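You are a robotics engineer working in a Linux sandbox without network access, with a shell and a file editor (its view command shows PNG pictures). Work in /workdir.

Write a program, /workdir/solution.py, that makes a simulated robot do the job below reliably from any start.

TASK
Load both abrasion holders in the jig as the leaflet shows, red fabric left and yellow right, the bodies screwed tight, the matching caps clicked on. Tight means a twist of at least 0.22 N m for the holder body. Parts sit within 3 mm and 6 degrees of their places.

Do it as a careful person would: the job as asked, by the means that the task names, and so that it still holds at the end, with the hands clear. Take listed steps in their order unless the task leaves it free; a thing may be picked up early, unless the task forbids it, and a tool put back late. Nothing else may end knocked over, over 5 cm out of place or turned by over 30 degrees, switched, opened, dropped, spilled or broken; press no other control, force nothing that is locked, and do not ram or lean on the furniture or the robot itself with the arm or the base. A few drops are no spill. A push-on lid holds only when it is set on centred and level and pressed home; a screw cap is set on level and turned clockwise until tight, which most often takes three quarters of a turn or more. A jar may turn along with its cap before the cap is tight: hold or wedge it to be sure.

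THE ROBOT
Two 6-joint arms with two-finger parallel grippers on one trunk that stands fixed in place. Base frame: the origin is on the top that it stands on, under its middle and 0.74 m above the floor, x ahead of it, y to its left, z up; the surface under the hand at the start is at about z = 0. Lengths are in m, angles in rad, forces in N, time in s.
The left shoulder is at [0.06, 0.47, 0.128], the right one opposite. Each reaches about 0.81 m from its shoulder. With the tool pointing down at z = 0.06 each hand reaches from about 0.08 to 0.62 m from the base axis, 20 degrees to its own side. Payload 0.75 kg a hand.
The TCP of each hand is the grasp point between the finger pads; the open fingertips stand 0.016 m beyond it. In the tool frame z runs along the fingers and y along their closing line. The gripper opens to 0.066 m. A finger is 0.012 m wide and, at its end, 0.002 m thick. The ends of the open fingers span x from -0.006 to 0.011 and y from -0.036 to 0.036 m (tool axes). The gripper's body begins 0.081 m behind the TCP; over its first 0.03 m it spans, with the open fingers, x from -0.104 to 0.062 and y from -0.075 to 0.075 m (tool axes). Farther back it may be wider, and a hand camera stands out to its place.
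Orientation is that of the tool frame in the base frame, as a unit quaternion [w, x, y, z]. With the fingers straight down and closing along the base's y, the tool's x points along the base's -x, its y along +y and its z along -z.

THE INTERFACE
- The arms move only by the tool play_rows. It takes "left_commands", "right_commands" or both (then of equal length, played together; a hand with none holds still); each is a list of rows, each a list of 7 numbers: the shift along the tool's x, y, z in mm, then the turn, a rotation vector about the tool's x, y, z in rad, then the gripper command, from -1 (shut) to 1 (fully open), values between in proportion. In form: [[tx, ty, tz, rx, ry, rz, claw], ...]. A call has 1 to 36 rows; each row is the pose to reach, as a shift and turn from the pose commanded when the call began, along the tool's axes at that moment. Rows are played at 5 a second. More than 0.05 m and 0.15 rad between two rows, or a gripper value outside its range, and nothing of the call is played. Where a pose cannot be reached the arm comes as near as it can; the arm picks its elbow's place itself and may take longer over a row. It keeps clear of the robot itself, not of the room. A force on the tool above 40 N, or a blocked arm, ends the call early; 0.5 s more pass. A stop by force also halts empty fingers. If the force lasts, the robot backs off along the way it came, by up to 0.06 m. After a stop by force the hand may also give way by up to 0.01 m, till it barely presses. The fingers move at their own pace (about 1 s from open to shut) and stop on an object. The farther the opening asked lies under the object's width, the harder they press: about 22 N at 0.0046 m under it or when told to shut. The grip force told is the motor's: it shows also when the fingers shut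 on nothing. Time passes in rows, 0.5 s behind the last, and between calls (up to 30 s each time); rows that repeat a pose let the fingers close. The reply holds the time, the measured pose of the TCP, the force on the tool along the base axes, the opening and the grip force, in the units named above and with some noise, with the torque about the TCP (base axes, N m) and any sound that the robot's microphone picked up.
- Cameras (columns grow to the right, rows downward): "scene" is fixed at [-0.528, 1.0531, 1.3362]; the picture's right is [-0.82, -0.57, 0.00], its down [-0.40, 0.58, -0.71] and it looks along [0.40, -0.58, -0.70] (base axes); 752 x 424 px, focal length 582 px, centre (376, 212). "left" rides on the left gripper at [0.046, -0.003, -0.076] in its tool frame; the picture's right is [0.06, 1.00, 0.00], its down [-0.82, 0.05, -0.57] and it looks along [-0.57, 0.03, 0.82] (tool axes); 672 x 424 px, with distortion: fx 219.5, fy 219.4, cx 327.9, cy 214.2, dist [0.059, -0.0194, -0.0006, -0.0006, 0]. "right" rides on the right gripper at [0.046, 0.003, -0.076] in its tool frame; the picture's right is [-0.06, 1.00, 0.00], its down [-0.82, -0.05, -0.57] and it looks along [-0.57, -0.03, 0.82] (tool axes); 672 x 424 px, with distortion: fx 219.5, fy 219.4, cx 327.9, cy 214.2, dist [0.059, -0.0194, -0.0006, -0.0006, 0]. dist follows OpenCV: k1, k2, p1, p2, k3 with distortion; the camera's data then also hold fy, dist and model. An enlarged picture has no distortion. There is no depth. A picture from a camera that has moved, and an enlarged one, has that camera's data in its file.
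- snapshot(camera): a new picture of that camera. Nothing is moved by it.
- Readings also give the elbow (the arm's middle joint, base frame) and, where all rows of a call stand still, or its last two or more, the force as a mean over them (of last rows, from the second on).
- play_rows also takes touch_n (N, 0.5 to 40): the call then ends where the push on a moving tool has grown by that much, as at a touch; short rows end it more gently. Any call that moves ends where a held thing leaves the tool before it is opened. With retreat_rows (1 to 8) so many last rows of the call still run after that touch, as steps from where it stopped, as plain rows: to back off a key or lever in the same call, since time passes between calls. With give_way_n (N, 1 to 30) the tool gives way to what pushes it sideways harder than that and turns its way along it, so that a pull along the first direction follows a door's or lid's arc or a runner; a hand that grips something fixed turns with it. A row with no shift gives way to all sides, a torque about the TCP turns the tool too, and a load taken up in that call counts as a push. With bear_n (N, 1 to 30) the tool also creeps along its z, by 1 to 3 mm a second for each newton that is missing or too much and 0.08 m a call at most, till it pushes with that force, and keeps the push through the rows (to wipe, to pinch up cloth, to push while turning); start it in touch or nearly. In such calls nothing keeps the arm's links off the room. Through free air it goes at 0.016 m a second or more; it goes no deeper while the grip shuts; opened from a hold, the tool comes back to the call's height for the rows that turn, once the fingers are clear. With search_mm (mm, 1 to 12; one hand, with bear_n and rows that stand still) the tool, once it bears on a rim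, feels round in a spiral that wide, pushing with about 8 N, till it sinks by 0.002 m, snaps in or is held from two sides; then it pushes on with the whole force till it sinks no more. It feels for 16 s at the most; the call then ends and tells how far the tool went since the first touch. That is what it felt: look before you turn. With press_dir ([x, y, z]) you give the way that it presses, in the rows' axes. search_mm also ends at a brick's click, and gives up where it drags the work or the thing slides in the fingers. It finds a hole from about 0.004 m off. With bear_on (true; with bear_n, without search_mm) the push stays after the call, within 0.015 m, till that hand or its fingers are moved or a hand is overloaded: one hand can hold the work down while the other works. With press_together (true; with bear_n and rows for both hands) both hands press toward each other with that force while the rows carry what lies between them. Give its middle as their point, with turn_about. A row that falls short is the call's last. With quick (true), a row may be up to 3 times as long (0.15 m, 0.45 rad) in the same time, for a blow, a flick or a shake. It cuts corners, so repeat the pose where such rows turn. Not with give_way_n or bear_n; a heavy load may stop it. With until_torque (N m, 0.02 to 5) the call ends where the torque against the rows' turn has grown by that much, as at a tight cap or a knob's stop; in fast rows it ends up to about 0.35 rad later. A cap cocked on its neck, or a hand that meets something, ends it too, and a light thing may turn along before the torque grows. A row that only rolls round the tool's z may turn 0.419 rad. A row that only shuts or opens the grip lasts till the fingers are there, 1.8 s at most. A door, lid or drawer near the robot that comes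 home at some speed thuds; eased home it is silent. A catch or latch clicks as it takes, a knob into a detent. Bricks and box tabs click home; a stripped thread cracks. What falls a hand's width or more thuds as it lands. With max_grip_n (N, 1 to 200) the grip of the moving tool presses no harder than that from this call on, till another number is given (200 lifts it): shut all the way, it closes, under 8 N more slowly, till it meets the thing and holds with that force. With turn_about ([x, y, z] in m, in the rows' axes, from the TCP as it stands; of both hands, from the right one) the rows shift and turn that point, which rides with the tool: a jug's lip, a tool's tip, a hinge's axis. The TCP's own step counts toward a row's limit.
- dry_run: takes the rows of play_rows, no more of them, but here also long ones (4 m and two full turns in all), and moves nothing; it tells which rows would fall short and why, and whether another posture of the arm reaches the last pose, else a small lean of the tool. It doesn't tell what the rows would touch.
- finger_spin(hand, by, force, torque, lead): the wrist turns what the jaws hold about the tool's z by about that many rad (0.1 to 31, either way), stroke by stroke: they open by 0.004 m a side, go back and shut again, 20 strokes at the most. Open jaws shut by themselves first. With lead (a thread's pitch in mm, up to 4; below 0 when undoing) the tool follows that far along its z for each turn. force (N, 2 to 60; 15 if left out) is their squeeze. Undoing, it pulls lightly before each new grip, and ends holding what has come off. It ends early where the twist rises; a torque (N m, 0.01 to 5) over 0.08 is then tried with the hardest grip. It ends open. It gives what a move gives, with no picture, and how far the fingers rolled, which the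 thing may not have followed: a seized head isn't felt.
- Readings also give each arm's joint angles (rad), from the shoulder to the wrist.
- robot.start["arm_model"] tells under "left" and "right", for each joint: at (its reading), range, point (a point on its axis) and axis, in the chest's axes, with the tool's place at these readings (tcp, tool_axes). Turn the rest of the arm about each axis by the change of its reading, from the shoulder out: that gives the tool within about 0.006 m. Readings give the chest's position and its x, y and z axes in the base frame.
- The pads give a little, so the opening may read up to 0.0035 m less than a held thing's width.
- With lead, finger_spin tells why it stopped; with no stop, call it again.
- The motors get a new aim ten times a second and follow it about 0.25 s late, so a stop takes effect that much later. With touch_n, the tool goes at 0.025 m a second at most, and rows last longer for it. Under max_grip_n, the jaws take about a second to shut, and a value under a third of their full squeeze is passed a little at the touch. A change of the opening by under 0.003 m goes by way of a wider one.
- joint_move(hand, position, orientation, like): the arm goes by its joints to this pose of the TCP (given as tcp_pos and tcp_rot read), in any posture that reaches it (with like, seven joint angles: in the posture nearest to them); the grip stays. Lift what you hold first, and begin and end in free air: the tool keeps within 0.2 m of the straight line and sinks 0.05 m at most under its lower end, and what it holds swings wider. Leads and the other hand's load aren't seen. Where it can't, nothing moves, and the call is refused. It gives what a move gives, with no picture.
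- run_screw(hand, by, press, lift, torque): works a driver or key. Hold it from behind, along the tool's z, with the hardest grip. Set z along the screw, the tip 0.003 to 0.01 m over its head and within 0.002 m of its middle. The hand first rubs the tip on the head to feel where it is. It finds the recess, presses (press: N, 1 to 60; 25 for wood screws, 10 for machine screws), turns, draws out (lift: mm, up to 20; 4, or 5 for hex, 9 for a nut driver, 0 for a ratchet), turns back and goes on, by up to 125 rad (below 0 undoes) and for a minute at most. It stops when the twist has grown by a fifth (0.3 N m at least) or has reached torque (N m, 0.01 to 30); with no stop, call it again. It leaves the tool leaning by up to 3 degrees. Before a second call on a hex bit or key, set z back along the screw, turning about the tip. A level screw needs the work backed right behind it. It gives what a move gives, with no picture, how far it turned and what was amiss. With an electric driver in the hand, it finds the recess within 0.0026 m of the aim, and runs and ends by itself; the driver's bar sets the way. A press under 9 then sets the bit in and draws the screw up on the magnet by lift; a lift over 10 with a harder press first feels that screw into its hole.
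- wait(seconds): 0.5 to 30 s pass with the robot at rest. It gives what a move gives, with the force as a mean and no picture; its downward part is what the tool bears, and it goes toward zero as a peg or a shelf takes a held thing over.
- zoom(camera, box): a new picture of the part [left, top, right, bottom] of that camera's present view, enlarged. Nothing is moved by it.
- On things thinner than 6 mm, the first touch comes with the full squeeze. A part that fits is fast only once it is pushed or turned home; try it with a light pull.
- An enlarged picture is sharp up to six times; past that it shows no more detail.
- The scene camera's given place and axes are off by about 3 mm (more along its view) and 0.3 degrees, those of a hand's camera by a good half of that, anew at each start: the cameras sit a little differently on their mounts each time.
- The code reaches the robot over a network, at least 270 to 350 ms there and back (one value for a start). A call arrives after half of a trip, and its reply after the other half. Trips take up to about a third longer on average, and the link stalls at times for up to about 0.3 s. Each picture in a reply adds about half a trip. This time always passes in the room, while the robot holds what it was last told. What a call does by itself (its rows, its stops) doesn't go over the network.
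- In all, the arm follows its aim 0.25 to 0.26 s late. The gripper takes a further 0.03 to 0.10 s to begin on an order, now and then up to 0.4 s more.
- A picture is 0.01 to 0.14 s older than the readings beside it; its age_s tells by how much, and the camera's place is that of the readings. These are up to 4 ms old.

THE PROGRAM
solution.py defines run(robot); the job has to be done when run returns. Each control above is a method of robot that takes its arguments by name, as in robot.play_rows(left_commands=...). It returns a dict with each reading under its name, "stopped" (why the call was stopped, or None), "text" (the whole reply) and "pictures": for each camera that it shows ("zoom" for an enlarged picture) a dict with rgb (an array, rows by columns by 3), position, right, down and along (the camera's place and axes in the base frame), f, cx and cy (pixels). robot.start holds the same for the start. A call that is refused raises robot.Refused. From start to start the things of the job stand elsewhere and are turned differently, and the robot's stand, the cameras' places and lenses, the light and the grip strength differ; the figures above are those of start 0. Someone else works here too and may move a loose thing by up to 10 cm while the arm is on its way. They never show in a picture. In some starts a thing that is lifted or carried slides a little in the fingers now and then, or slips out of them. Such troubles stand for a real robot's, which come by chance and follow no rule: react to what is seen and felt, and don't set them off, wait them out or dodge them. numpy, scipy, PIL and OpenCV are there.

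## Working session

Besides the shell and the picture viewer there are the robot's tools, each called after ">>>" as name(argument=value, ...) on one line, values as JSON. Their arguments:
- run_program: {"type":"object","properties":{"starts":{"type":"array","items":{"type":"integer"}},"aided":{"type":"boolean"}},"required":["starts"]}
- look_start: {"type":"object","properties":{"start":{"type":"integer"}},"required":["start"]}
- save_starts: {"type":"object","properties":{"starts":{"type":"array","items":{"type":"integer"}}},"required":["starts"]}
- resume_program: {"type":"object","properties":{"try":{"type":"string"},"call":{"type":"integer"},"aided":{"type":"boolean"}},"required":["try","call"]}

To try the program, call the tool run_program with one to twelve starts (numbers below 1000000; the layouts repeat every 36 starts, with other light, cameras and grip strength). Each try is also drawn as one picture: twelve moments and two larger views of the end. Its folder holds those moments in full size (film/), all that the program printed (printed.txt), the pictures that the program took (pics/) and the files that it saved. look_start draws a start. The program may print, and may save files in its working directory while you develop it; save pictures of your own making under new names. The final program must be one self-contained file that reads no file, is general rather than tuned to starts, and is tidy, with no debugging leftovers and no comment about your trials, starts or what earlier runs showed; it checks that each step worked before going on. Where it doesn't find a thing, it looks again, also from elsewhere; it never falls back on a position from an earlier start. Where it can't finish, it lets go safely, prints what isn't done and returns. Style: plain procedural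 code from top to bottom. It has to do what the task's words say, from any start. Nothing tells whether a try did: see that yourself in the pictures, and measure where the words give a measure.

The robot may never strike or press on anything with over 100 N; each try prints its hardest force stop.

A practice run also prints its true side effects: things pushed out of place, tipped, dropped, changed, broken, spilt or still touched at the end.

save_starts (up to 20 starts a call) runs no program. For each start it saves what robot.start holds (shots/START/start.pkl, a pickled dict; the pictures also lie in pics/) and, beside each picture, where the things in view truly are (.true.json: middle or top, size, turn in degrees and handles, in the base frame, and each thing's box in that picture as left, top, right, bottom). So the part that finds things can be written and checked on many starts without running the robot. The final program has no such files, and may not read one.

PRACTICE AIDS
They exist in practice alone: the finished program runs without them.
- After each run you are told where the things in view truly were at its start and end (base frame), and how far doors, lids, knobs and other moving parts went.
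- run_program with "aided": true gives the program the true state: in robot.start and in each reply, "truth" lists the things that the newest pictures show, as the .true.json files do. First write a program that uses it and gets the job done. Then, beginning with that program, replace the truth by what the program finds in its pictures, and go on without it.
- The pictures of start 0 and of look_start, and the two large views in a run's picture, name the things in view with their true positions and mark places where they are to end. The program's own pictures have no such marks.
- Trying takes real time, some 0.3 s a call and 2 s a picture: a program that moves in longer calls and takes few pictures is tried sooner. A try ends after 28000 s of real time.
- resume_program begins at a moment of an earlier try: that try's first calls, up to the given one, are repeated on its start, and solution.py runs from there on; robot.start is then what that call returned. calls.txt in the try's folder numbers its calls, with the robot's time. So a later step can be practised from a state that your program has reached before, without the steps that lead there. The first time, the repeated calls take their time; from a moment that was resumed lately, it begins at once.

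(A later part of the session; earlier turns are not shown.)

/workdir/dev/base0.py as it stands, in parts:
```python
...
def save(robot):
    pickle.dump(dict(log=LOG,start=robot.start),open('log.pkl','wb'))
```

```bash
cd /workdir/dev; sed -n 1,330p p1.py
```

```text
"""Load two abrasion holders in the jig, in the order of the leaflet.

Each arm first calibrates its joint offsets by looking at the jig. All parts are then found,
gripped, measured in the fingers, set in and checked with the hand cameras.
Lengths are in metres; poses are true poses of the TCP unless they are called "read".
"""
from types import SimpleNamespace

import cv2
import numpy as np
from scipy.spatial.transform import Rotation
import pickle, time  #dbg
np.set_printoptions(suppress=True, linewidth=250)  #dbg
LOG = []  #dbg
TEXT = []; T0 = time.time()  #dbg
def note(*a): TEXT.append(' '.join(str(np.round(x, 2)) if isinstance(x, (np.ndarray, float, np.floating)) else str(x) for x in a))  #dbg
def dump(robot, full=True): full and pickle.dump(dict(log=LOG, start={k: v for k, v in robot.start.items() if k != "pictures"}), open("log.pkl", "wb")); open('notes.txt', 'w').write('\n'.join(TEXT) + '\n')  #dbg

UP = np.array([0.0, 0.0, 1.0])
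JOINTS = [0, 1, 3, 4, 5, 6]     # the joints of the arm model that move
TIP = 0.0154                    # fingertips beyond the TCP
TIP_CORNERS = np.array([[-0.0015, 0, TIP], [0.0105, 0, TIP]])
OPEN = 0.066                    # widest opening
REACH = 0.594                   # farthest that the wrist is sent from the shoulder
# Calibration: joint offsets, shoulder and elbow flex, shift of the base, turn of the camera mount,
# shift of the camera mount. These are the spreads expected of them.
CALIBRATION_SPREAD = np.array([0.06, 0.02, 0.02, 0.08, 0.05, 0.05, 0.02, 0.01, 0.03, 0.03, 0.002,
                               0.003, 0.003, 0.003, 0.0005, 0.0005, 0.0005])
# Joint offsets from which a pose is approached, so that friction always holds the joints back alike.
RUN_UP = np.array([0.008, -0.02, -0.035, 0.02, 0.045, 0.06])


class Trouble(Exception):
    """A step did not work."""


class Moved(Trouble):
    """Things no longer lie where they were seen."""


# ---------------------------------------------------------------- kinematics

def turn(vector):
    return cv2.Rodrigues(np.asarray(vector, float))[0]


def turn_vector(matrix):
    return Rotation.from_matrix(matrix).as_rotvec()


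def unit(v):
    return v / (np.linalg.norm(v, axis=-1, keepdims=True) + 1e-12)


def wrap(angle, period=2 * np.pi):
    return (angle + period / 2) % period - period / 2


def downward(yaw, lean=0.0):
    """Tool axes with the camera looking toward the heading yaw, and the fingers down or leaning toward it."""
    return turn(UP * yaw) @ np.diag([-1.0, 1.0, -1.0]) @ turn([0, -lean, 0])


def heading(R):
    return np.arctan2(-R[0, 1], R[1, 1])


def leaning(R):
    return np.arctan2(-R[2, 0], -R[2, 2])


def forward(hand, q):
    """Pose of the TCP, Jacobian and joint places for joint angles q."""
    R, t = np.eye(3), np.zeros(3)
    axes, points = np.zeros((6, 3)), np.zeros((6, 3))
    for i in range(6):
        axes[i], points[i] = R @ hand.axes[i], R @ hand.points[i] + t
        R = R @ turn(hand.axes[i] * (q[i] - hand.zero[i]))
        t = points[i] - R @ hand.points[i]
    p = R @ hand.tcp + t
    return p, R @ hand.tool, np.vstack([np.cross(axes, p - points).T, axes.T]), points


def inverse(hand, p, R, q):
    for _ in range(40):
        at, axes, jacobian, _ = forward(hand, q)
        error = np.r_[p - at, turn_vector(R @ axes.T)]
        if np.abs(error).max() < 1e-5:
            return q
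        step = np.linalg.solve(jacobian.T @ jacobian + 1e-6 * np.eye(6), jacobian.T @ error)
        q = q + step * min(1.0, 0.3 / np.abs(step).max())
    raise Trouble("a pose is out of reach")


def levers(hand, q):
    """How far the wrist stands out from the shoulder and from the elbow."""
    points = forward(hand, q)[3]
    return np.linalg.norm((points[4] - points[1])[:2]), np.linalg.norm((points[4] - points[2])[:2])


def joint_errors(hand, q):
    shoulder, elbow = levers(hand, q)
    errors = hand.calibration[:6].copy()
    errors[1:3] += hand.calibration[6:8] * [shoulder - 0.45, elbow - 0.28]
    return errors


def true_pose(hand, q):
    p, R = forward(hand, q + joint_errors(hand, q))[:2]
    return p + hand.calibration[8:11] + hand.trim, R


def joints_for(hand, p, R, near):
    """Read joint angles at which the tool truly has this pose."""
    q = inverse(hand, p - hand.calibration[8:11] - hand.trim, R, near)
    q = q - joint_errors(hand, q)
    if (q < hand.ranges[:, 0]).any() or (q > hand.ranges[:, 1]).any():
        raise Trouble("a pose is beyond a joint's range")
    return q


def shoulder(hand):
    return (hand.points[1] + hand.calibration[8:11])[:2]


def ceiling(hand, p, R=downward(0)):
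    """The highest that the TCP gets over p with these tool axes."""
    fingers = R[:, 2] * hand.wrist_length
    out = np.linalg.norm((p - fingers)[:2] - shoulder(hand))
    return hand.points[1][2] + fingers[2] + np.sqrt(REACH ** 2 - out ** 2) if out < REACH else -1.0


def bearing(hand, p):
    x, y = p[:2] - shoulder(hand)
    return np.arctan2(y, x)


def unwrapped(hand, p, R):
    """The heading of a pose, counted as the wrist's last joint has to turn for it."""
    return bearing(hand, p) + wrap(heading(R) - bearing(hand, p))


def usual_joints(hand, p, R):
    """The joint angles for a pose with the fingers down, in the arm's usual posture."""
    toward = bearing(hand, p)
    return joints_for(hand, p, R,
                      np.array([-hand.side * toward, 0.4, 1.1, 0, 1.3, hand.side * wrap(heading(R) - toward)]))


def base_distance(hand, p, R):
    """How far the gripper has to stay from its own arm's base; farther when it is turned aside."""
    return 0.14 + 0.045 * min(abs(wrap(heading(R) - bearing(hand, p))), 1)


def off_base(hand, p, R):
    """p, moved outward if need be: a little above the table the gripper needs the most room from the base."""
    out = p[:2] - shoulder(hand)
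    return p + np.r_[unit(out), 0] * np.clip(base_distance(hand, p, R) + 0.005 - np.linalg.norm(out), 0, 0.025)


def room_at_base(hand, p, R):
    """How much nearer the gripper may come to its own arm's base, and the forearm to the trunk that it passes."""
    room = np.linalg.norm((p - 0.035 * R[:, 2])[:2] - shoulder(hand)) - base_distance(hand, p, R)
    arm, to_trunk = (p - hand.wrist_length * R[:, 2])[:2] - shoulder(hand), -hand.points[1][:2]
    if 0 < to_trunk @ arm < arm @ arm:
        room = min(room, np.linalg.norm(to_trunk - unit(arm) * (to_trunk @ unit(arm))) - 0.085)
    return room


def can_stand(hand, p, R):
    return (p[2] <= ceiling(hand, p, R) and room_at_base(hand, p, R) > -0.012
            and abs(unwrapped(hand, p, R) - bearing(hand, p)) < 2.8)


# ---------------------------------------------------------------- moving

def new_hand(robot, name):
    model = robot.start["arm_model"][name]
    chest = np.array(robot.start["chest position"])
    hand = SimpleNamespace(
        robot=robot, name=name, side=1 if name == "left" else -1,
        zero=np.array(model["at"])[JOINTS], axes=unit(np.array(model["axis"])[JOINTS]),
        ranges=np.array(model["range"])[JOINTS],
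        points=np.array(model["point"])[JOINTS] + chest, tcp=np.array(model["tcp"]) + chest,
        tool=Rotation.from_matrix(np.array(model["tool_axes"]).T).as_matrix(),
        calibration=np.zeros(len(CALIBRATION_SPREAD)), trim=np.zeros(3), views=[],
        lag=np.zeros(6), lifting=False, adrift=True, opening=OPEN, heard="",
        load=None, held=None, gripped=None, glimpses=[], failed_headings=[])
    hand.wrist_length = np.linalg.norm(hand.tcp - hand.points[4])
    take_reading(hand, robot.start)
    hand.command = hand.q.copy()
    hand.aim = hand.q.copy()
    seen = robot.start["pictures"][name]
    p, R = forward(hand, hand.q)[:2]
    hand.mount = R.T @ (seen["position"] - p)
    hand.mount_axes = R.T @ picture_axes(seen)
    hand.mount_shift = np.zeros(3)
    hand.lens = lens(seen)
    return hand


def lens(picture):
    return dict(focus=np.array([picture["f"], picture.get("fy", picture["f"])]), size=picture["rgb"].shape[1::-1],
                centre=np.array([picture["cx"], picture["cy"]]), dist=picture.get("dist", np.zeros(5)))


def picture_axes(picture):
    return Rotation.from_matrix(np.array([picture["right"], picture["down"], picture["along"]]).T).as_matrix()


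def joints_read(hand, p, R, coarse):
    """Joint angles refined by the tool's pose, which is read more finely, unless that leaves them in doubt."""
    try:
        fine = inverse(hand, p, R, coarse)
    except Trouble:
        return coarse
    return fine if np.abs(fine - coarse).max() < 0.1 else coarse


def take_reading(hand, reply):
    w, x, y, z = reply[hand.name + "_tcp_rot"]
    hand.q = joints_read(hand, np.array(reply[hand.name + "_tcp_pos"]), Rotation.from_quat([x, y, z, w]).as_matrix(),
                         np.array(reply[hand.name + "_joint angles"])[JOINTS])
    hand.width = reply[hand.name + "_grip_width"]
    hand.torque = reply[hand.name + "_torque"][2]
    hand.heard += "".join(line for line in reply.get("text", "").splitlines() if line.startswith("heard"))
    hand.reply = reply  #dbg


def pose(hand):
    return true_pose(hand, hand.q)


def rows_for(hand, commands):
    p0, R0 = forward(hand, hand.command)[:2]
    claw = float(np.clip(2 * hand.opening / OPEN - 1, -1, 1))
    poses = [forward(hand, q)[:2] for q in commands]
    return [[*(R0.T @ (p - p0) * 1000).tolist(), *turn_vector(R0.T @ R).tolist(), claw] for p, R in poses]


def play(hand, commands, **options):
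    """Play joint commands as rows. Returns why the call was stopped, or None."""
    for first in range(0, len(commands), 36):
        part = commands[first:first + 36]
        reply = hand.robot.play_rows(**{hand.name + "_commands": rows_for(hand, part)}, **options)
        take_reading(hand, reply)
        hand.command = part[-1]
        LOG.append(dict(kind='move', h=hand.name, cmd=part[-1], aim=hand.aim, q=hand.q, pose=pose(hand), r={k: v for k, v in reply.items() if k.startswith(hand.name) or k == 't'}, n=len(part)))  #dbg
        extra = [l for l in reply['text'].split('\n') if not l.startswith(('t:', 'left_', 'right_', 'left joints', 'right joints', 'chest', 'truth', 'stops so far'))]  #dbg
        if extra: note('   reply', len(LOG), reply['t'], extra)  #dbg
        if reply["stopped"] or "out of reach" in reply["text"]:
            hand.command, hand.aim, hand.lifting, hand.adrift = hand.q.copy(), hand.q.copy(), False, True
            return reply["stopped"] or "out of reach"
    return None


def anchor(hand):
    """Rows count from the commanded pose, which is known only roughly after a stop: set it anew, in free air."""
    if hand.adrift:
        p, R = forward(hand, hand.command)[:2]
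        x, y, z, w = Rotation.from_matrix(R).as_quat().tolist()
        try:
            reply = hand.robot.joint_move(hand=hand.name, position=p.tolist(), orientation=[w, x, y, z],
                                          like=np.insert(hand.command, 2, 0).tolist())
        except hand.robot.Refused:
            # Close to the robot itself this is refused; the rough pose has to do until the hand is away from it.
            note('   anchor refused')  #dbg
            hand.command, hand.aim = hand.q.copy(), hand.q.copy()
            return
        before = hand.q  #dbg
        take_reading(hand, reply)
        note('   anchor', reply['t'], (hand.q - before) * 1000, (hand.q - hand.command) * 1000, [l for l in reply['text'].split('\n') if not l.startswith(('t:', 'left', 'right', 'chest', 'truth'))])  #dbg
        hand.adrift = False


def drive(hand, aims):
    """Take the joints through aims, which nothing should stop."""
    stopped = play(hand, commands_for(hand, aims))
    if stopped:
        raise Trouble(f"the {hand.name} arm was stopped ({stopped})")


def commands_for(hand, aims):
    """Commands that take the joints through aims despite their friction, in rows of allowed length."""
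    commands, last = [], hand.command
    for aim in aims:
        if abs(aim[1] - hand.aim[1]) > 0.002:
            hand.lifting = aim[1] < hand.aim[1]
        hand.aim = aim
        command = aim - hand.lag
        if hand.lifting:
            command[1] -= 0.008 + 0.065 * levers(hand, aim)[0]
        (p0, R0), (p1, R1) = forward(hand, last)[:2], forward(hand, command)[:2]
        steps = int(max(np.linalg.norm(p1 - p0) / 0.047, np.linalg.norm(turn_vector(R0.T @ R1)) / 0.146)) + 1
        commands += [last + (command - last) * (i + 1) / steps for i in range(steps)]
        last = command
    return commands


def line(hand, p0, R0, p1, R1, step):
    """Poses along a straight move, without its beginning."""
    roll = unwrapped(hand, p1, R1) - unwrapped(hand, p0, R0)
    rest = turn_vector(R1 @ R0.T @ turn(-UP * roll))
    count = int(max(np.linalg.norm(p1 - p0) / step, (abs(roll) + np.linalg.norm(rest)) / 0.135)) + 1
    return [(p0 + (p1 - p0) * s, turn(rest * s) @ turn(UP * roll * s) @ R0) for s in np.arange(1, count + 1) / count]


def aims_for(hand, poses):
    aims = [hand.aim]
    for p, R in poses:
        aims.append(joints_for(hand, p, R, aims[-1]))
    return aims[1:]


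def aimed_pose(hand):
    return true_pose(hand, hand.aim)


def move(hand, p, R, step=0.03):
    """Move the tool in a straight line."""
    aims = aims_for(hand, line(hand, *aimed_pose(hand), p, R, step))
    drive(hand, aims + aims[-1:] * 2)


def settle(hand, p, R, across, tries=5, point=np.zeros(3), lead=None):
    """Approach a pose from above again and again, learning the joints' lag, until this point of the tool is in place.

    The aims in lead are passed through first.
    """
    aims = aims_for(hand, line(hand, *aimed_pose(hand), p + UP * 0.008, R, 0.012)) if lead is None else lead
```

```bash
cd /workdir/dev; sed -n 1,450p p3b.py | grep -v "#dbg"
```

```text
# ---------------------------------------------------------------- gripping and setting down

# How each kind is held: fingertips above its foot, width there, opening to go round it, place along the tool's x.
GRIPS = {kind: SimpleNamespace(tips=tips, width=width, opening=opening, x=x) for kind, (tips, width, opening, x) in {
    "nut": (0.01, 0.0436, 0.06, 0.004),
    "fabric": (-0.0012, 0.038, 0.054, 0.0045),
    "foam": (-0.0004, 0.038, 0.054, 0.0045),
    "insert": (0.0095, 0.012, 0.028, 0.004),
    "body": (0.005, 0.052, 0.066, 0.001),
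    "spindle": (0.0575, 0.01, 0.034, 0.003),
    "weight": (0.006, 0.052, 0.066, 0.003),
    "cap": (0.003, 0.018, 0.034, 0.004),
}.items()}
DISCS = ("fabric", "foam")
UPPER = ("spindle", "weight", "cap")        # these go in high enough for the tool to lean as it likes
HEADINGS = np.arange(-18, 18) * np.pi / 18
LEANS = (0, 0.3, -0.35, 0.55, -0.6, 0.8)    # of the tool when it grips, the more awkward the later
SETTING_LEANS = (-0.6, 0.85)                # how far it can lean either way when it puts a part on the mat


def tilt(part):
    return np.arccos(np.clip(part.R[2, 2], -1, 1))


def top(part):
    return corners(part)[:, 2].max()


def in_tool(part, p, R):
    return placed(part.kind, (part.p - p) @ R, R.T @ part.R)


def load_pose(hand):
    return in_world(hand.held, *pose(hand))


def upright_lean(held):
    """The tool's lean at which a held part stands upright."""
    return np.arctan2(-held.R[0, 2], -held.R[2, 2])


def grip_pose(part, R, along=None):
    """Where the tool with these axes takes a part; one that lies on its side, that far from its foot."""
    grip, axis = GRIPS[part.kind], part.R[:, 2]
    askew = upright_lean(in_tool(part, part.p, R))
    if along is not None:
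        return part.p + axis * along - R @ [grip.x, 0, TIP - 0.0045 * np.cos(leaning(R)) ** 2], R
    if abs(askew) < 0.21:
        return part.p + axis * grip.tips - R @ [grip.x, 0, TIP], R
    return part.p + axis * (grip.tips + 0.002 * abs(askew)) - R @ [grip.x + 0.004 * np.sign(askew), 0, TIP], R


def places_on_side(kind):
    """How far from its foot a part can be gripped when it lies on its side, the best place first."""
    if kind == "spindle":
        return 0.069, 0.083, 0.035, 0.023, 0.011
    return [max(0.62 * height(kind), GRIPS[kind].tips + 0.004) if kind != "body" else 0.008]


def grip_poses(part, leans):
    """The poses of the tool in which it can take a part.

    One that is tilted much is taken across its tilt; one that stands on its head, so that it can be laid on its side.
    """
    if tilt(part) < 0.3:
        along_part = axes_toward(part.R[:, 2] if tilt(part) > 0.04 else UP)
        return [grip_pose(part, along_part @ downward(yaw, lean)) for yaw in HEADINGS for lean in leans]
    if tilt(part) > 2.8 and part.kind in UPPER:
        return [grip_pose(flipped(part), downward(yaw, lean)) for yaw in HEADINGS for lean in leans if abs(lean) > 0.55]
    toward = np.arctan2(part.R[1, 2], part.R[0, 2])
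    if part.kind in DISCS:
        return [grip_pose(part, downward(yaw), 0) for yaw in (toward, toward + np.pi)]
    if tilt(part) < 0.75:
        return [grip_pose(part, downward(yaw, lean * share)) for share in (1, 0.5, 0)[:len(leans)]
                for yaw, lean in ((toward, -tilt(part)), (toward + np.pi, tilt(part)))]
    return [grip_pose(part, downward(yaw, lean), along) for along in places_on_side(part.kind)
            for yaw in (HEADINGS if tilt(part) > 2.95 else (toward, toward + np.pi)) for lean in leans]


def hover_level(part):
    """The height from which the open hand looks at a part."""
    return max(top(part) + 0.012, CRUISE) + TIP


def best_pose(hand, poses, level, obstacles, kind, preferred, shunned=()):
    """Of these poses, each approached from level, the one with most room and near the preferred heading; or None."""
    plans = []
    for p, R in poses:
        if can_stand(hand, np.r_[p[:2], level], R):
            room = min(clearance(obstacles, p, R, GRIPS[kind].opening, None, GRIPS[kind].width),
                       room_at_base(hand, p, R))
            if abs(leaning(R)) > 0.1:
                at, axes = straightening(hand, p, R)[-1]
                at = np.r_[at[:2], min(ceiling(hand, at), 0.25)]
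                room = min(room, clearance(obstacles, at, axes, GRIPS[kind].opening) - 0.01,
                           room_at_base(hand, at, axes))
            yaw = unwrapped(hand, p, R)
            stretched = max(level + 0.06 - ceiling(hand, p, R), 0) * (abs(leaning(R)) > 0.1)
            merit = (min(room, 0.012) - 0.002 * abs(yaw - preferred) - 0.006 * abs(leaning(R)) - 0.05 * stretched
                     - sum(0.003 + 0.005 * (abs(wrap(yaw - other)) < 0.5) for other in shunned))
            plans.append(SimpleNamespace(hand=hand, p=p, R=R, yaw=yaw, room=room, merit=merit))
    return next((plan for plan in sorted(plans, key=lambda plan: -plan.merit)
                 if not 0.2 < abs(leaning(plan.R)) < 0.9 or wrist_follows(hand, plan.p, plan.R)), None)


def plan_grip(hand, part, obstacles, leans=(0,), righting=False):
    """This hand's best grip; with righting, one from which the part can be put down so that it falls upright."""
    preferred = np.arctan2(part.R[1, 2], part.R[0, 2]) if 0.75 < tilt(part) < 2.8 else bearing(hand, part.p)
    poses = [pose for pose in grip_poses(part, leans)
             if not righting or SETTING_LEANS[0] - 0.8 < upright_lean(in_tool(part, *pose)) < SETTING_LEANS[1] + 0.8]
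    return best_pose(hand, poses, hover_level(part), obstacles, part.kind, preferred, hand.failed_headings)


def choose_grip(job, part, takers):
    """The best grip of either hand, rather a taker's, or None. The tool leans only where it has to."""
    toppled = part.kind not in UPPER + DISCS and tilt(part) > 0.75
    for leans, righting in [(LEANS, True)] * int(toppled) + [(LEANS[:1], False), (LEANS[:4], False), (LEANS, False)]:
        plans = [plan_grip(hand, part, posts(job, part), leans, righting) for hand in job.hands]
        plans = [plan for plan in plans if plan and plan.room > -0.005]
        if any(plan.room > (0 if righting else 0.003) for plan in plans):
            break
    bonus = 0.02 if part.kind == "spindle" else 0.008
    return max(plans, default=None, key=lambda plan: plan.merit + bonus * any(plan.hand is hand for hand in takers)
               + 0.01 * min(ceiling(plan.hand, plan.p, plan.R), 0.2))


def locate(job, view, part):
    """Find where exactly a part is, from close above it. Returns how far that is from where it was thought to be."""
    if part.place == "loose":
        others = [other for other in job.parts if other.place == "jig"]
        seen = fit_part([view], part, np.array([0.003, 0.003, 0.0007, 0.03, 0.03, 0.03]), 0.003, others)
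    elif part.place == "mat":
        seen = fit_standing(view, part, 0.009)
        if seen.support < 0.45:
            seen = max(strays(job, view, [part.name], part.p, 0.06, part), key=lambda stray: stray.score, default=seen)
    elif part.kind == "spindle":
        seen = fit_part([view], part, np.array([0.001, 0.001, 0, 0.02, 0.02, 0]), 0.003, floor=0.03)
    else:
        discs = [disc for disc in discs_on_rack([view], part.name, part.pedestal) if disc.score > 0.25]
        fits = [(fit_on_rack(view, disc), disc.score) for disc in discs or [part]]
        seen = max(fits, key=lambda fit: fit[0].support + fit[1])[0]
    seen.name = part.name
    if seen.support < 0.45 or part.place == "mat" and not has_its_texture(view, seen):
        part.place = "lost" if part.place == "loose" else part.place
        raise Moved(f"the {part.name} is not where it was")
    shift = np.linalg.norm(seen.p - part.p) + 0.03 * np.linalg.norm(seen.R[:, 2] - part.R[:, 2])
    part.p, part.R = seen.p, seen.R
    return shift


def holds(hand, kind):
    return -0.0038 < hand.width - GRIPS[kind].width < 0.0015


def check_grip(hand, kind):
    if not holds(hand, kind):
        raise Trouble(f"the {hand.name} hand does not hold the {kind}")


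def close_round(hand, part, goal, R):
    """Lower the open fingers round a part and shut them; a little higher up if they meet a wider step of it."""
    deeper = 0.0015 if part.kind in DISCS and part.place == "mat" else 0.0
    part.place = "lost"
    if goal[2] < top(part) + TIP:
        settle(hand, off_base(hand, np.r_[goal[:2], top(part) + TIP + 0.008], R), R, 0.002, 3)
    for higher in (0.0, 0.0013):
        if higher:
            set_opening(hand, GRIPS[part.kind].opening)
        settle(hand, goal + UP * 0.006, R, 0.0012, 4)
        for beyond in (deeper, deeper + 0.002):
            move(hand, goal + UP * (higher - beyond), R, 0.008)
            if pose(hand)[0][2] < goal[2] + 0.003 + higher:
                break
        else:
            raise Trouble(f"the fingers do not get round the {part.name}")
        set_opening(hand, 0.0)
        if hand.width < GRIPS[part.kind].width + 0.0015:
            break
    check_grip(hand, part.kind)


def pick(job, part, takers):
    """Look at a part from above, grip it and lift it. Returns the hand that holds it."""
    for _ in range(3):
        plan = choose_grip(job, part, takers)
        if plan is None:
            part.place = "lost" if part.place == "loose" else part.place
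            raise Trouble(f"the {part.name} cannot be gripped as it lies")
        hand = plan.hand
        hand.trim, hand.opening = np.zeros(3), GRIPS[part.kind].opening
        hand.failed_headings.append(plan.yaw)
        travel(job, hand, off_base(hand, np.r_[plan.p[:2], hover_level(part)], plan.R), plan.R)
        hand.failed_headings.pop()
        view = look_at_jig(job, hand)
        if locate(job, view, part) < 0.007:
            break
    if job.wary:
        check_surroundings(job, view, part.p)
    goal, R = max(grip_poses(part, LEANS),
                  key=lambda option: np.trace(option[1].T @ plan.R) - np.linalg.norm(option[0] - plan.p))
    hand.failed_headings.append(plan.yaw)
    close_round(hand, part, goal, R)
    held = in_tool(part, *pose(hand))
    held.p[1], held.R = 0, turn(np.cross(held.R[:, 2], unit(held.R[:, 2] * [1, 0, 1]))) @ held.R
    hand.load, hand.held, hand.gripped, part.place = part, held, held, "hand"
    move(hand, off_base(hand, goal + UP * (0.032 if part.kind == "spindle" else 0.025), R), R, 0.008)
    check_grip(hand, part.kind)
    for either in job.hands:
        either.failed_headings = []
    return hand


def fit_load(views, gripped):
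    """Fit a held part, in the tool's frame, as it was gripped or as slid and turned between the pads."""
    kind, pivot = gripped.kind, UP * TIP

    def fit(start, spread, search):
        seen = fit_part(views, start, np.array(spread), search, axes=np.eye(3)[:, [0, 2, 1]], pivot=pivot)
        swing = seen.R[:, 2] - gripped.R[:, 2]
        seen.shift = np.linalg.norm(seen.p - gripped.p + swing * ((pivot - gripped.p) @ gripped.R[:, 2]))
        seen.merit = (seen.support - 0.3) * min(seen.edges / usual, 1) - 6 * seen.shift - 0.3 * np.linalg.norm(swing)
        return seen

    def best(fits):
        return max(fits, key=lambda seen: seen.merit)

    def moved(shift, angle):
        about = turn([0, angle, 0])
        return placed(kind, pivot + about @ (gripped.p - pivot) + [shift, 0, 0], about @ gripped.R)

    usual = len(edge_matches(views, gripped, (), -1.0)) + 1
    swings = (0, -0.04, 0.04, -0.08, 0.08) if kind == "spindle" else (0,)
    close = best(fit(moved(0, angle), [0.0015, 0.0006, 0.0006, 0.01, 0.01, 0.02], 0.003) for angle in swings)
    if close.support > 0.72:
        return close
    sinking = 0.0006 if kind in DISCS else 0.005
    starts = [(angle, shift) for angle in np.linspace(-0.3, 0.3, 13 if kind == "spindle" else 5)
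              for shift in (0, -0.007, 0.007)]
    slid = best(fit(moved(shift, angle), [0.008, sinking, 0.0006, 0.01, 0.01, 0.08], 0.008)
                for angle, shift in starts)
    ray = unit(centre(slid) - views[0].p)
    slid = best(fit(placed(kind, slid.p + ray * depth, slid.R), [0.001, 0.0008, 0.0005, 0.01, 0.01, 0.04], 0.001)
                for depth in ((0,) if kind in DISCS else (0, -0.003, 0.003, -0.006, 0.006)))
    return slid if slid.merit > close.merit + 0.05 else close


def glimpse(hand):
    """An enlarged picture of the held part, with the camera's pose in the tool's frame."""
    kind = hand.held.kind
    view = look_closely(hand, centre(load_pose(hand)), np.hypot(radius(kind), height(kind) / 3))
    p, R = view.tool
    view.p, view.R, view.tool = (view.p - p) @ R, R.T @ view.R, (np.zeros(3), np.eye(3))
    return view


def measure_load(hand):
    """Find how the part sits in the fingers. Returns whether it shows there.

    It is seen from two heights, so that edges behind it are not taken for its own.
    """
    check_grip(hand, hand.held.kind)
    if not hand.glimpses:
        hand.glimpses.append(glimpse(hand))
        rise(hand, pose(hand)[0][2] + 0.015)
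    hand.glimpses[2:] = []
    hand.glimpses.append(glimpse(hand))
    seen = fit_load(hand.glimpses, hand.gripped)
    latest = edge_matches(hand.glimpses[-1:], seen, (), -1.0)
    if len(hand.glimpses) > 2 and sum(latest) < 0.7 * seen.support * len(latest):
        hand.glimpses = []
        return measure_load(hand)
    if seen.support > 0.4:
        hand.held = placed(seen.kind, seen.p, seen.R)
        hand.gripped = hand.held if seen.shift > 0.003 else hand.gripped
    return seen.support > 0.4


def let_go(hand, place):
    """Open the fingers and rise clear of the part."""
    part, at = hand.load, load_pose(hand)
    part.p, part.R, part.place, hand.load = at.p, at.R, place, None
    set_opening(hand, GRIPS[part.kind].opening)
    rise(hand, hover_level(part) + 0.004)


def rise(hand, level):
    p, R = aimed_pose(hand)
    move(hand, off_base(hand, np.r_[p[:2], max(min(level, ceiling(hand, p, R) + 0.01), p[2])], R), R, 0.012)


def stays_lying(held):
    return held.kind in UPPER and abs(upright_lean(held)) > 0.9


def resting_pose(held, spot, yaw):
    """The tool's pose that puts a held part on the mat, as upright as it can be got. Discs fall flat by themselves."""
    lean = upright_lean(held) - np.copysign(np.pi / 2, upright_lean(held)) * stays_lying(held)
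    R = downward(yaw, 0 if held.kind in DISCS else np.clip(lean, *SETTING_LEANS))
    lowest = (np.r_[corners(held), TIP_CORNERS] @ R[2]).min()
    return np.r_[(spot - R @ centre(held))[:2], -lowest], R


def laid_flat(part):
    axis = unit(part.R[:, 2] * [1, 1, 0])
    return placed(part.kind, np.r_[centre(part)[:2], radius(part.kind)] - axis * height(part.kind) / 2,
                  axes_toward(axis))


def plan_stopover(job, giver, takers, obstacles):
    """A free spot on the mat where the giver can put its part and a taker can grip it again among these obstacles."""
    held, now, best = giver.held, posts(job), None
    lying = stays_lying(held)
    spots = [np.array([x, y, 0.0]) for x in np.arange(0.08, 0.36, 0.0125) for y in np.arange(-0.275, 0.276, 0.0125)]
    size = max(radius(held.kind), height(held.kind) / 2)
    gaps = [(np.linalg.norm(obstacles[:, :2] - spot[:2], axis=1) - obstacles[:, 2]).min() - size for spot in spots]
    for taker in takers:
        usable = [(min(gap, 0.035) - 0.03 * np.linalg.norm(spot - job.jig), spot) for gap, spot in zip(gaps, spots)
                  if gap > 0.006 and min(ceiling(giver, spot), ceiling(taker, spot)) > CRUISE + 0.035]
        for _, spot in sorted(usable, key=lambda entry: -entry[0])[:120:3]:
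            for headings in HEADINGS[::2, None] if lying else [HEADINGS]:
                poses = [resting_pose(held, spot, yaw) for yaw in headings]
                there = laid_flat(in_world(held, *poses[0])) if lying else placed(held.kind, spot)
                give = best_pose(giver, poses, cruising_level(giver), now, held.kind, bearing(giver, spot))
                take = give and plan_grip(taker, there, obstacles)
                if take and is_fit_to_set_in(in_tool(there, take.p, take.R)) \
                        and (best is None or min(give.merit, take.merit) > best.merit + 0.001):
                    best = SimpleNamespace(spot=spot, yaw=give.yaw, merit=min(give.merit, take.merit),
                                           room=min(give.room, take.room))
            if best and best.merit > 0.009:
                return best
    if best is None or best.room < -0.002:
        raise Trouble(f"there is no free spot for the {giver.load.name}")
    return best


def set_down(job, hand, takers, obstacles):
    """Put the held part on the mat where one of the takers gets at it."""
    part, stopover = hand.load, plan_stopover(job, hand, takers, obstacles)
    p, R = resting_pose(hand.held, stopover.spot, stopover.yaw)
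    travel(job, hand, np.r_[p[:2], cruising_level(hand)], R)
    view = look_at_jig(job, hand)
    if job.wary:
        check_surroundings(job, view, stopover.spot)
    shows = holds(hand, part.kind) and measure_load(hand)
    p, R = resting_pose(hand.held, stopover.spot, stopover.yaw)
    settle(hand, p + UP * 0.008, R, 0.002, 3)
    move(hand, p - UP * 0.0025, R, 0.006)
    stands = shows and part.kind != "spindle" and tilt(load_pose(hand)) < (0.9 if part.kind in DISCS else 0.2)
    let_go(hand, "mat" if stands else "lost")
    if stands:
        part.p[2], part.R = 0.0, np.eye(3)


# ---------------------------------------------------------------- building a holder

COLLAR = 0.022                  # top of a nut in its pocket
SLANT = 0.45                    # the fabric goes in aslant: if it caught on the collar, it would jam in the nut's hole
# Height of each kind's foot when it is set in, and when it meets the rim or tip that it has to pass on the way there.
SEATS = {"nut": (0.008, 0.0123), "fabric": (0.0105, 0.029), "foam": (0.0125, COLLAR), "insert": (0.0162, COLLAR),
         "body": (0.021, 0.0345), "spindle": (0.038, 0.0575), "weight": (0.092, 0.13), "cap": (0.12, 0.13)}
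BODY_TIGHT = 0.0165             # the body's foot when it is screwed home
TIGHT = 0.45                    # N m read, with the wrist's friction, when the body's twist is well above what is asked


def tool_for(held, foot, yaw):
    """The tool's pose with a held part's foot there: upright, a fabric aslant, a nut with its flats as the pocket's."""
    lean = upright_lean(held) if abs(upright_lean(held)) > 0.02 else 0
    if held.kind == "fabric":
        lean += SLANT
    if held.kind == "nut":
        axes = downward(yaw, lean) @ held.R
        yaw -= wrap(np.arctan2(axes[1, 0], axes[0, 0]), np.pi / 3)
    R = downward(yaw, lean)
    return foot - R @ held.p, R


def is_fit_to_set_in(held):
    if held.kind == "spindle" and (UP * TIP - held.p) @ held.R[:, 2] < 0.042:
        return False
    return -0.6 < upright_lean(held) < 1.8 if held.kind in UPPER else abs(upright_lean(held)) < 0.15


def plan_seating(hand, holder, held, obstacles, aside=0.0):
    """How this hand best sets a part, held like that, into the holder; None if it cannot."""
    seat, entry = SEATS[held.kind]
    foot = np.r_[holder.axis, entry if held.kind in DISCS else seat]
    obstacles = obstacles[(np.linalg.norm(obstacles[:, :2] - holder.axis, axis=1) > 0.015) & (obstacles[:, 3] > 0.02)]
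    poses = [tool_for(held, foot, yaw) for yaw in (HEADINGS if upright_lean(held) < 0.9 else [bearing(hand, foot)])]
    plan = best_pose(hand, poses, poses[0][0][2] - foot[2] + entry + 0.016, obstacles, held.kind,
                     -0.8 * holder.side + aside)
    return plan if plan and plan.room > 0 and is_fit_to_set_in(held) else None


def usual_hold(kind, lying=False):
    part = placed(kind, np.zeros(3), axes_toward([1, 0, 0] if lying else UP))
    return in_tool(part, *grip_pose(part, downward(0), places_on_side(kind)[0] if lying else None))


def drag_free(job, disc):
    """Drag a disc that cannot be gripped down its slope, off whatever it leans on. Returns whether it had to be."""
    grip = choose_grip(job, disc, [])
    if grip is not None and grip.room > -0.004:
        return False
    middle, downhill = centre(disc), unit(disc.R[:, 2] * [1, 1, 0])
    poses = [(middle + UP * (COLLAR + TIP), downward(yaw)) for yaw in HEADINGS]
    plans = [best_pose(hand, poses, hover_level(disc), posts(job, disc), "insert", bearing(hand, middle))
             for hand in job.hands]
    plan = max(filter(None, plans), key=lambda plan: plan.merit + 0.01 * (plan.hand is job.working), default=None)
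    disc.place = "lost"
    if plan is None or plan.room < 0:
        raise Trouble(f"the {disc.name} cannot be got at")
    travel(job, plan.hand, np.r_[middle[:2], hover_level(disc)], plan.R)
    look_at_jig(job, plan.hand)
    press_on(plan.hand, [middle, np.r_[middle[:2], corners(disc)[:, 2].min() + 0.002] + downhill * 0.025])
    disc.p = disc.p + downhill * 0.025
    return True


def fetch(job, holder, part):
    """Get the part into a hand that can set it in, by way of the mat if need be. Returns that hand and its heading."""
    for _ in range(5):
        if part.place == "lost" and not find_again(job, part):
            raise Trouble(f"the {part.name} is lost")
        if part.place == "loose" and part.kind in DISCS and drag_free(job, part):
            continue
        hold = usual_hold(part.kind, part.kind in UPPER and tilt(part) > 1.0)
        takers = [hand for hand in job.hands if plan_seating(hand, holder, hold, posts(job, part))]
        if not takers:
            raise Trouble(f"no hand gets the {part.name} into the jig")
        hand = pick(job, part, takers)
        plan = plan_seating(hand, holder, hand.held, posts(job))
        if plan:
            return hand, plan.yaw
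        set_down(job, hand, takers, posts(job))
    raise Trouble(f"the {part.name} does not get to a hand that can set it in")
```

```bash
cd /workdir/dev; sed -n 1,160p p3a.py | grep -v "#dbg"; sed -n 330,357p p1.py | grep -v "#dbg"
```

```text
# ---------------------------------------------------------------- keeping clear

CRUISE = 0.05                   # fingertips and loads cross the table at least this high, over any loose part
# Distances from the fingertips at which the gripper is cut into slices: fingers, body, wrist.
SLICES = np.array([0, 3, 6, 10, 15, 21, 28, 36, 46, 58, 72, 88, 110, 135, 170, 260]) / 1000


def posts(job, without=None):
    """Everything that stands on the table as upright cylinders: rows of x, y, radius and top."""
    rows = dark_posts(job)
    for y in np.linspace(-0.085, 0.085, 18):
        rows += [[*(job.jig[:2] + [x, y]), 0.01, 0.0123] for x in (-0.04, -0.017, 0.006, 0.03)]
    rows += [[*(job.jig[:2] + [0, y]), 0.014, 0.007] for y in (-0.106, 0.106)]
    if job.leaflet is not None:
        face = leaflet_points(job.leaflet, *np.meshgrid(np.linspace(-1, 1, 28), np.linspace(0, 1, 12)))
        rows += [[x + 0.007, y, 0.011, z + 0.012] for x, y, z in face.reshape(-1, 3)]
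    for part in job.parts:
        if part.place != "hand" and part is not without:
            slant = np.hypot(*part.R[:2, 2])
            for r, up in tiers(part):
                for along in np.linspace(up, 0, 1 + int(up * slant / 0.005)):
                    x, y, z = part.p + part.R[:, 2] * along
                    rows.append([x, y, r, z + r * slant])
    return np.array(rows)


def corners(part):
    return np.concatenate(part_shapes([part]))


def in_world(held, p, R):
    return placed(held.kind, p + R @ held.p, R @ held.R)


def clearance(obstacles, p, R, opening, held=None, shut=0.0):
    """Least distance of the gripper, and of what it holds, from the posts and the table.

    The fingers take up the room between the openings shut and opening.
    """
    low, high = SLICES[:-1, None], SLICES[1:, None]
    fingers, body = high < 0.09, high < 0.18
    back = np.where(fingers, np.minimum(0.002 + 0.45 * high, 0.04), np.where(body, 0.104, 0.05))
    front = np.where(fingers, np.minimum(0.011 + 0.3 * high, 0.04), np.where(body, 0.065, 0.05))
    outer = np.where(fingers, np.minimum(opening / 2 + 0.003 + 0.42 * high, 0.075), np.where(body, 0.075, 0.05))
    strips = (front + back) * np.linspace(0, 1, 5) - back
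    x = np.stack([strips[:, :-1], strips[:, 1:]] * 2)
    behind = np.stack([low, low, high, high]) - TIP
    cos, sin = np.cos(leaning(R)), np.sin(leaning(R))
    along, level = x * cos + behind * sin, p[2] + (behind * cos - x * sin).min(0)
    obstacles = obstacles[(np.abs(obstacles[:, :2] - p[:2]).max(1) < 0.3) | (obstacles[:, 3] > 0.5)]
    u, v = ((obstacles[:, :2] - p[:2]) @ downward(heading(R))[:2, :2]).T[..., None, None]
    aside = np.hypot(np.clip(u, along.min(0), along.max(0)) - u, np.clip(abs(v), fingers * shut / 2, outer) - abs(v))
    gap = min(np.maximum(aside - obstacles[:, 2, None, None], level - obstacles[:, 3, None, None]).min(),
              level[6:].min())
    if held is not None:
        load, r, length = in_world(held, p, R), radius(held.kind), height(held.kind)
        slant = np.hypot(*load.R[:2, 2])
        axis = load.p + load.R[:, 2] * np.linspace(0, length, 2 + int(length * slant / 0.01))[:, None]
        aside = np.linalg.norm(obstacles[:, None, :2] - axis[:, :2], axis=2) - obstacles[:, 2:3] - r - 0.005
        gap = min(gap, np.maximum(aside, axis[:, 2] - r * slant - obstacles[:, 3:]).min())
    return gap


def cruising_level(hand):
    return CRUISE + max(TIP, corners(hand.held)[:, 2].max() if hand.load else 0)


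def straightening(hand, p, R):
    """Poses from a leaning one to that with the fingers down. The wrist keeps its place, or draws in from far out."""
    out = (p - hand.wrist_length * R[:, 2])[:2] - shoulder(hand)
    inward = -np.r_[unit(out), 0] * np.clip(np.linalg.norm(out) - (REACH - 0.04), 0, 0.1 * abs(leaning(R)))
    shares = np.linspace(0, 1, int(abs(leaning(R)) / 0.12) + 2)
    steps = [downward(heading(R), leaning(R) * (1 - share)) for share in shares]
    return [(p + hand.wrist_length * (axes[:, 2] - R[:, 2]) * [1, 1, 0] + inward * share, axes)
            for share, axes in zip(shares, steps)]


def wrist_follows(hand, p, R):
    """Whether the wrist can lean the tool and lower it to p, without the hand lining up with the forearm."""
    way = [(np.r_[at[:2], min(max(p[2], 0.16), ceiling(hand, at, axes))], axes)
           for at, axes in straightening(hand, p, R)[::-1]]
    try:
        joints = [usual_joints(hand, *way[0])]
        for station in way[1:] + [((way[-1][0] + p) / 2, R), (p - UP * 0.004, R)]:
            joints.append(joints_for(hand, *station, joints[-1]))
    except Trouble:
        return False
    return all(0.3 < q[4] < 2.05 for q in joints)


def plan_route(job, hand, p, R):
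    """Poses that lead over the obstacles to above p, as low as is safe, or None. The tool leans only at the ends."""
    start, axes = aimed_pose(hand)
    first, last = unwrapped(hand, start, axes), unwrapped(hand, p, R)
    obstacles, held = posts(job), hand.held if hand.load else None
    setting_out, arriving = straightening(hand, start, axes), straightening(hand, p, R)
    hubs = [np.array([x, y * hand.side, 0])
            for x, y in ((0.27, 0.25), (0.2, 0.15), (0.33, 0.38), (0.2, 0.3), (0.3, 0.1), (0.08, 0.26))]
    detours = [[(hub, first + (last - first) * share)] for share in (0.5, 0, 1) for hub in hubs]
    summit = np.r_[start[:2], np.clip(ceiling(hand, start, axes), start[2], 0.27)]
    at_start, best = min(clearance(obstacles, summit, axes, hand.opening, held), 0.006), (-0.015, None)
    for via in [[]] + detours:
        bends = [(setting_out[-1][0], first), *via, (arriving[-1][0], last)]
        crossing = [(a + (b - a) * s, u + (v - u) * s) for (a, u), (b, v) in zip(bends, bends[1:])
                    for s in np.linspace(0, 1, int(max(np.linalg.norm((b - a)[:2]) / 0.027, abs(v - u) / 0.125)) + 2)]
        if not all(can_stand(hand, at * [1, 1, 0], downward(u)) and abs(u - bearing(hand, at)) < 2.9
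                   for at, u in crossing[1:]):
            continue
        stations = setting_out[:-1] + [(at, downward(u)) for at, u in crossing] + arriving[-2::-1]
        # The margin grows with the distance from either end; it may be given up only where it is wide.
        margins = np.array([min(at_start + 0.3 * np.linalg.norm((at - start)[:2]),
                                0.006 + 0.3 * np.linalg.norm((at - p)[:2]), 0.022) for at, _ in stations])
        for level in np.arange(max(min(start[2], p[2]), cruising_level(hand)), 0.28, 0.01):
            route = [(np.r_[at[:2], min(level, ceiling(hand, at, axes) + 0.003)], axes) for at, axes in stations]
            gaps = np.array([clearance(obstacles, *station, hand.opening, held) for station in route])
            spare = (gaps - margins).min()
            if spare >= 0:
                return route
            if spare > best[0] + 0.001 and gaps.min() > min(at_start, 0) - 0.003:
                best = (spare, route)
    return best[1]


def travel(job, hand, p, R, exact=True):
    """Rise, cross over the obstacles and come down to p."""
    make_way(job, hand)
    anchor(hand)
    route, hand.glimpses = plan_route(job, hand, p, R), []
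    if route is None:
        raise Trouble(f"the {hand.name} arm finds no free way")
    poses = [aimed_pose(hand)]
    for i, (at, axes) in enumerate(route):
        # What is higher than the route at either end sinks to it, or rises from it, on a slope.
        high = max(poses[0][0][2] - 0.015 * i, p[2] - 0.015 * (len(route) - 1 - i))
        at = np.r_[at[:2], max(at[2], min(high, ceiling(hand, at, axes)))]
        poses += line(hand, *poses[-1], at, axes, 0.018 if i == 0 else 0.04)
    poses += line(hand, *poses[-1], p + UP * 0.008 * (poses[-1][0][2] > p[2] + 0.008), R, 0.025)
    aims = aims_for(hand, poses[1:])
    if exact:
        settle(hand, p, R, 0.003, 3, lead=aims)
    else:
        drive(hand, aims + aims[-1:] * 2)


def park(job, hand):
    hand.trim, job.working = np.zeros(3), hand
    travel(job, hand, np.array([0.27, 0.42 * hand.side, 0.17]), downward(-0.3 * hand.side), exact=False)
    job.working = None


def make_way(job, hand):
    """Only one arm at a time is over the middle of the table."""
    if job.working is not None and job.working is not hand:
        park(job, job.working)
    job.working = hand

    aims = aims_for(hand, line(hand, *aimed_pose(hand), p + UP * 0.008, R, 0.012)) if lead is None else lead
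    goal = joints_for(hand, p, R, aims[-1])
    for attempt in range(tries):
        drive(hand, aims + [goal + RUN_UP * share for share in (1, 1, 0.65, 0.35, 0.12, 0, 0)])
        aims = []
        at, axes = pose(hand)
        error, twist = at + axes @ point - p - R @ point, turn_vector(axes @ R.T)
        miss, limit = np.linalg.norm(error), across * (1 + 0.25 * attempt)
        if miss > 0.03:
            hand.command, hand.aim, hand.lag, hand.adrift = hand.q.copy(), hand.q.copy(), np.zeros(6), True
            raise Trouble(f"the {hand.name} arm fell short")
        done = (np.linalg.norm(error[:2]) < limit and abs(error[2]) < limit + 0.0006
                and np.linalg.norm(twist[:2]) < 0.008 + 10 * limit and abs(twist[2]) < 0.008 + 10 * limit)
        if done and across < 0.002:
            return
        hand.lag = np.clip(hand.lag + (hand.q - goal) * (0.9 if miss > 0.005 else 0.5 if attempt < 2 else 0.35),
                           -0.04, 0.04)
        if done:
            return
    if miss > 0.004 + 2 * across:
        raise Trouble(f"the {hand.name} arm does not come to rest where it is sent")


def set_opening(hand, opening):
    hand.opening = opening
    if play(hand, [hand.command] * 2):
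        raise Trouble(f"the {hand.name} hand was stopped")
```

```bash
cd /workdir/runs/040_start305; ls pics | tail -70 | tr '\n' ' '; python - <<'E'
from PIL import Image
import glob
fs=sorted(glob.glob('pics/*.png'))[-6:]
ims=[Image.open(f).convert('RGB') for f in fs]
W=Image.new('RGB',(672*3,424*2))
for i,im in enumerate(ims):
    im.thumbnail((672,424)); W.paste(im,((i%3)*672,(i//3)*424))
W.save('/tmp/v305.png'); print(fs)
E
sed -n 450,870p /workdir/dev/p3b.py | grep -v "#dbg" | sed -n 225,400p
```

```text
333_zoom.json 333_zoom.png 337_left.json 337_left.png 338_zoom.json 338_zoom.png 341_left.json 341_left.png 342_zoom.json 342_zoom.png 400_left.json 400_left.png 403_right.json 403_right.png 414_right.json 414_right.png 416_right.json 416_right.png 419_right.json 419_right.png 420_zoom.json 420_zoom.png 425_right.json 425_right.png 427_right.json 427_right.png 429_right.json 429_right.png 430_zoom.json 430_zoom.png 435_right.json 435_right.png 438_right.json 438_right.png 440_right.json 440_right.png 441_zoom.json 441_zoom.png 446_right.json 446_right.png 448_right.json 448_right.png 451_right.json 451_right.png 452_zoom.json 452_zoom.png 457_right.json 457_right.png 459_right.json 459_right.png 461_right.json 461_right.png 462_zoom.json 462_zoom.png 467_right.json 467_right.png 470_right.json 470_right.png 472_right.json 472_right.png 473_zoom.json 473_zoom.png 478_right.json 478_right.png 480_right.json 480_right.png 482_right.json 482_right.png 483_zoom.json 483_zoom.png ['pics/472_right.png', 'pics/473_zoom.png', 'pics/478_right.png', 'pics/480_right.png', 'pics/482_right.png', 'pics/483_zoom.png']
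    if not candidates:
        raise Trouble(f"no {name} was found")
    part = max(candidates, key=lambda part: (part.place in ("unchecked", "loose"), part.p[1] * holder.side))
    if part.place == "unchecked" or part.place == "loose" and is_at_seat(job, holder, part):
        part.place = "unchecked"
        hand = hover_over(job, holder, part)
    else:
        hand, yaw = fetch(job, holder, part)
        set_in(job, hand, holder, yaw)
        part.p, part.R = np.r_[holder.axis, SEATS[part.kind][0]], np.eye(3)
        if abs(leaning(pose(hand)[1])) > 0.2:
            hand = hover_over(job, holder, part)
    if not (secure(hand, holder, part) and (shows_in_place(job, hand, holder, part) or any(
            shows_in_place(job, hover_over(job, holder, part, aside), holder, part) for aside in (1.0, -1.0)))):
        part.place = "lost"
        raise Trouble(f"the {name} does not sit as it should")
    part.place = "jig"
    holder.parts.append(part)
    for hand in job.hands:
        hand.heard = ""


def clear_the_jig(job):
    """Move aside any weight or cap that the gripper would not get at once the spindles stand in the holders."""
    towers = [[*holder.axis, r, up] for holder in job.holders for r, up in ((0.011, 0.136), (0.028, 0.116))]
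    for part in [part for part in job.parts if part.place == "mat"]:
        later = np.r_[posts(job, part), towers]
        plans = [plan_grip(hand, part, later) for hand in job.hands]
        if any(plans) and all(plan.room < 0.002 for plan in filter(None, plans)):
            set_down(job, pick(job, part, job.hands), job.hands, later)


# ---------------------------------------------------------------- the job

def sink(job, hand):
    """Lower the hand where it is, until it or what it holds is about to touch."""
    (p, R), obstacles = aimed_pose(hand), posts(job)
    while hand.load and min(clearance(obstacles, p, R, hand.opening, hand.held),
                            corners(in_world(hand.held, p, R))[:, 2].min()) > 0.003:
        p = p - UP * 0.002
    try:
        move(hand, p, R, 0.008)
    except Trouble as trouble:
        print("The hand does not get all the way down:", trouble)


def unwind(hand):
    """If the wrist is in an awkward posture, lift the hand and turn it back into the usual one."""
    if abs(hand.q[3]) < 1.0 and 0.35 < hand.q[4] < 2.1 and abs(hand.q[5]) < 2.95:
        return
    lift = forward(hand, hand.command)[1][2] * 15
    rows = [[*(lift * (i + 1)).tolist(), *row[3:]] for i, row in enumerate(rows_for(hand, [hand.command] * 8))]
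    take_reading(hand, hand.robot.play_rows(**{hand.name + "_commands": rows}))
    p, R = pose(hand)
    p = p - R[:, 2] * hand.wrist_length
    p[:2] = shoulder(hand) + unit(p[:2] - shoulder(hand)) * np.clip(np.linalg.norm(p[:2] - shoulder(hand)), 0.25, 0.48)
    hand.aim = usual_joints(hand, np.r_[p[:2], 0.24], downward(bearing(hand, p)))
    hand.command, hand.lifting, hand.adrift = hand.aim.copy(), False, True
    anchor(hand)


def make_safe(job):
    """After a mishap: put what is still held on the mat, or open the fingers and rise."""
    hand, job.wary = job.working, False
    if hand is None:
        return
    part, hand.opening = hand.load, 0.0 if hand.load else hand.opening
    play(hand, [hand.command] * 2)
    if part and hand.width > 0.5 * GRIPS[part.kind].width:
        try:
            unwind(hand)
            rise(hand, cruising_level(hand))
            set_down(job, hand, [hand], posts(job))
            part.place = "lost"
            return
        except Trouble:
            unwind(hand)
            sink(job, hand)
    if hand.load:
        # A part that slips out is left behind while the hand comes to a stop.
        at = load_pose(hand)
        back = (part.p - at.p) * (hand.width < 0.5 * GRIPS[part.kind].width)
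        part.p = (at.p + unit(back) * min(np.linalg.norm(back), 0.05)) * [1, 1, 0]
        part.R, part.place, hand.load = at.R, "lost", None
    if hand.width > 0.002:
        set_opening(hand, min(max(hand.opening, hand.width + 0.012), OPEN))
    unwind(hand)
    rise(hand, pose(hand)[0][2] + 0.04)


def persist(job, step, *arguments):
    """Do a step; if it goes wrong, find out how things lie now and try again."""
    failure = None
    for attempt in range(8):
        try:
            if failure:
                print("Trying again:", failure)
                make_safe(job)
                lost = [part for part in job.parts if part.place == "lost"]
                found = all(find_again(job, part) for part in lost)
                if not found or not lost and (isinstance(failure, Moved) or attempt % 2 == 0):
                    survey(job)
            job.wary = attempt < 3
            return step(job, *arguments)
        except (Trouble, ValueError, cv2.error, job.hands[0].robot.Refused) as trouble:
            failure = trouble
    raise Trouble(failure)


def new_job(robot):
    job = SimpleNamespace(hands=[new_hand(robot, name) for name in ("left", "right")], jig=None, leaflet=None,
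                          parts=[], holders=[], working=None, wary=True)
    for side, colour in ((1, "red"), (-1, "yellow")):
        names = ["nut", colour + " fabric", "foam", "insert", "body", "spindle", "weight", colour + " cap"]
        job.holders.append(SimpleNamespace(side=side, colour=colour, names=names, parts=[], axis=None))
    return job


def get_ready(job):
    for hand in job.hands:
        anchor(hand)
        move(hand, np.array([0.27, 0.42 * hand.side, 0.2]), downward(0), 0.04)
    find_jig(job)
    for holder in job.holders:
        holder.axis = job.jig[:2] + [0, POCKET * holder.side]
    views = []
    for hand in sorted(job.hands, key=lambda hand: hand is not job.working):
        views += calibrate(job, hand)
    persist(job, survey, views)


def finish(job):
    """Leave nothing in the fingers and take the hands away from the work."""
    hand = job.working
    try:
        if hand is not None and len(job.holders[-1].parts) < len(job.holders[-1].names):
            make_safe(job)
        if hand is not None:
            park(job, hand)
    except (Trouble, hand.robot.Refused) as trouble:
        print("The hand could not be taken away:", trouble)


def run(robot):
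    job = new_job(robot)
    try:
            get_ready(job)
        for step, name in enumerate(job.holders[0].names):
            if name == "spindle":
                persist(job, clear_the_jig)
            for holder in job.holders:
                persist(job, install, holder, holder.names[step])
    except (Trouble, robot.Refused) as trouble:
        print("Stopped:", trouble)
    finish(job)
    for holder in job.holders:
        missing = holder.names[len(holder.parts):]
        if missing:
            print(f"Not done in the {holder.colour} holder:", ", ".join(missing))
```

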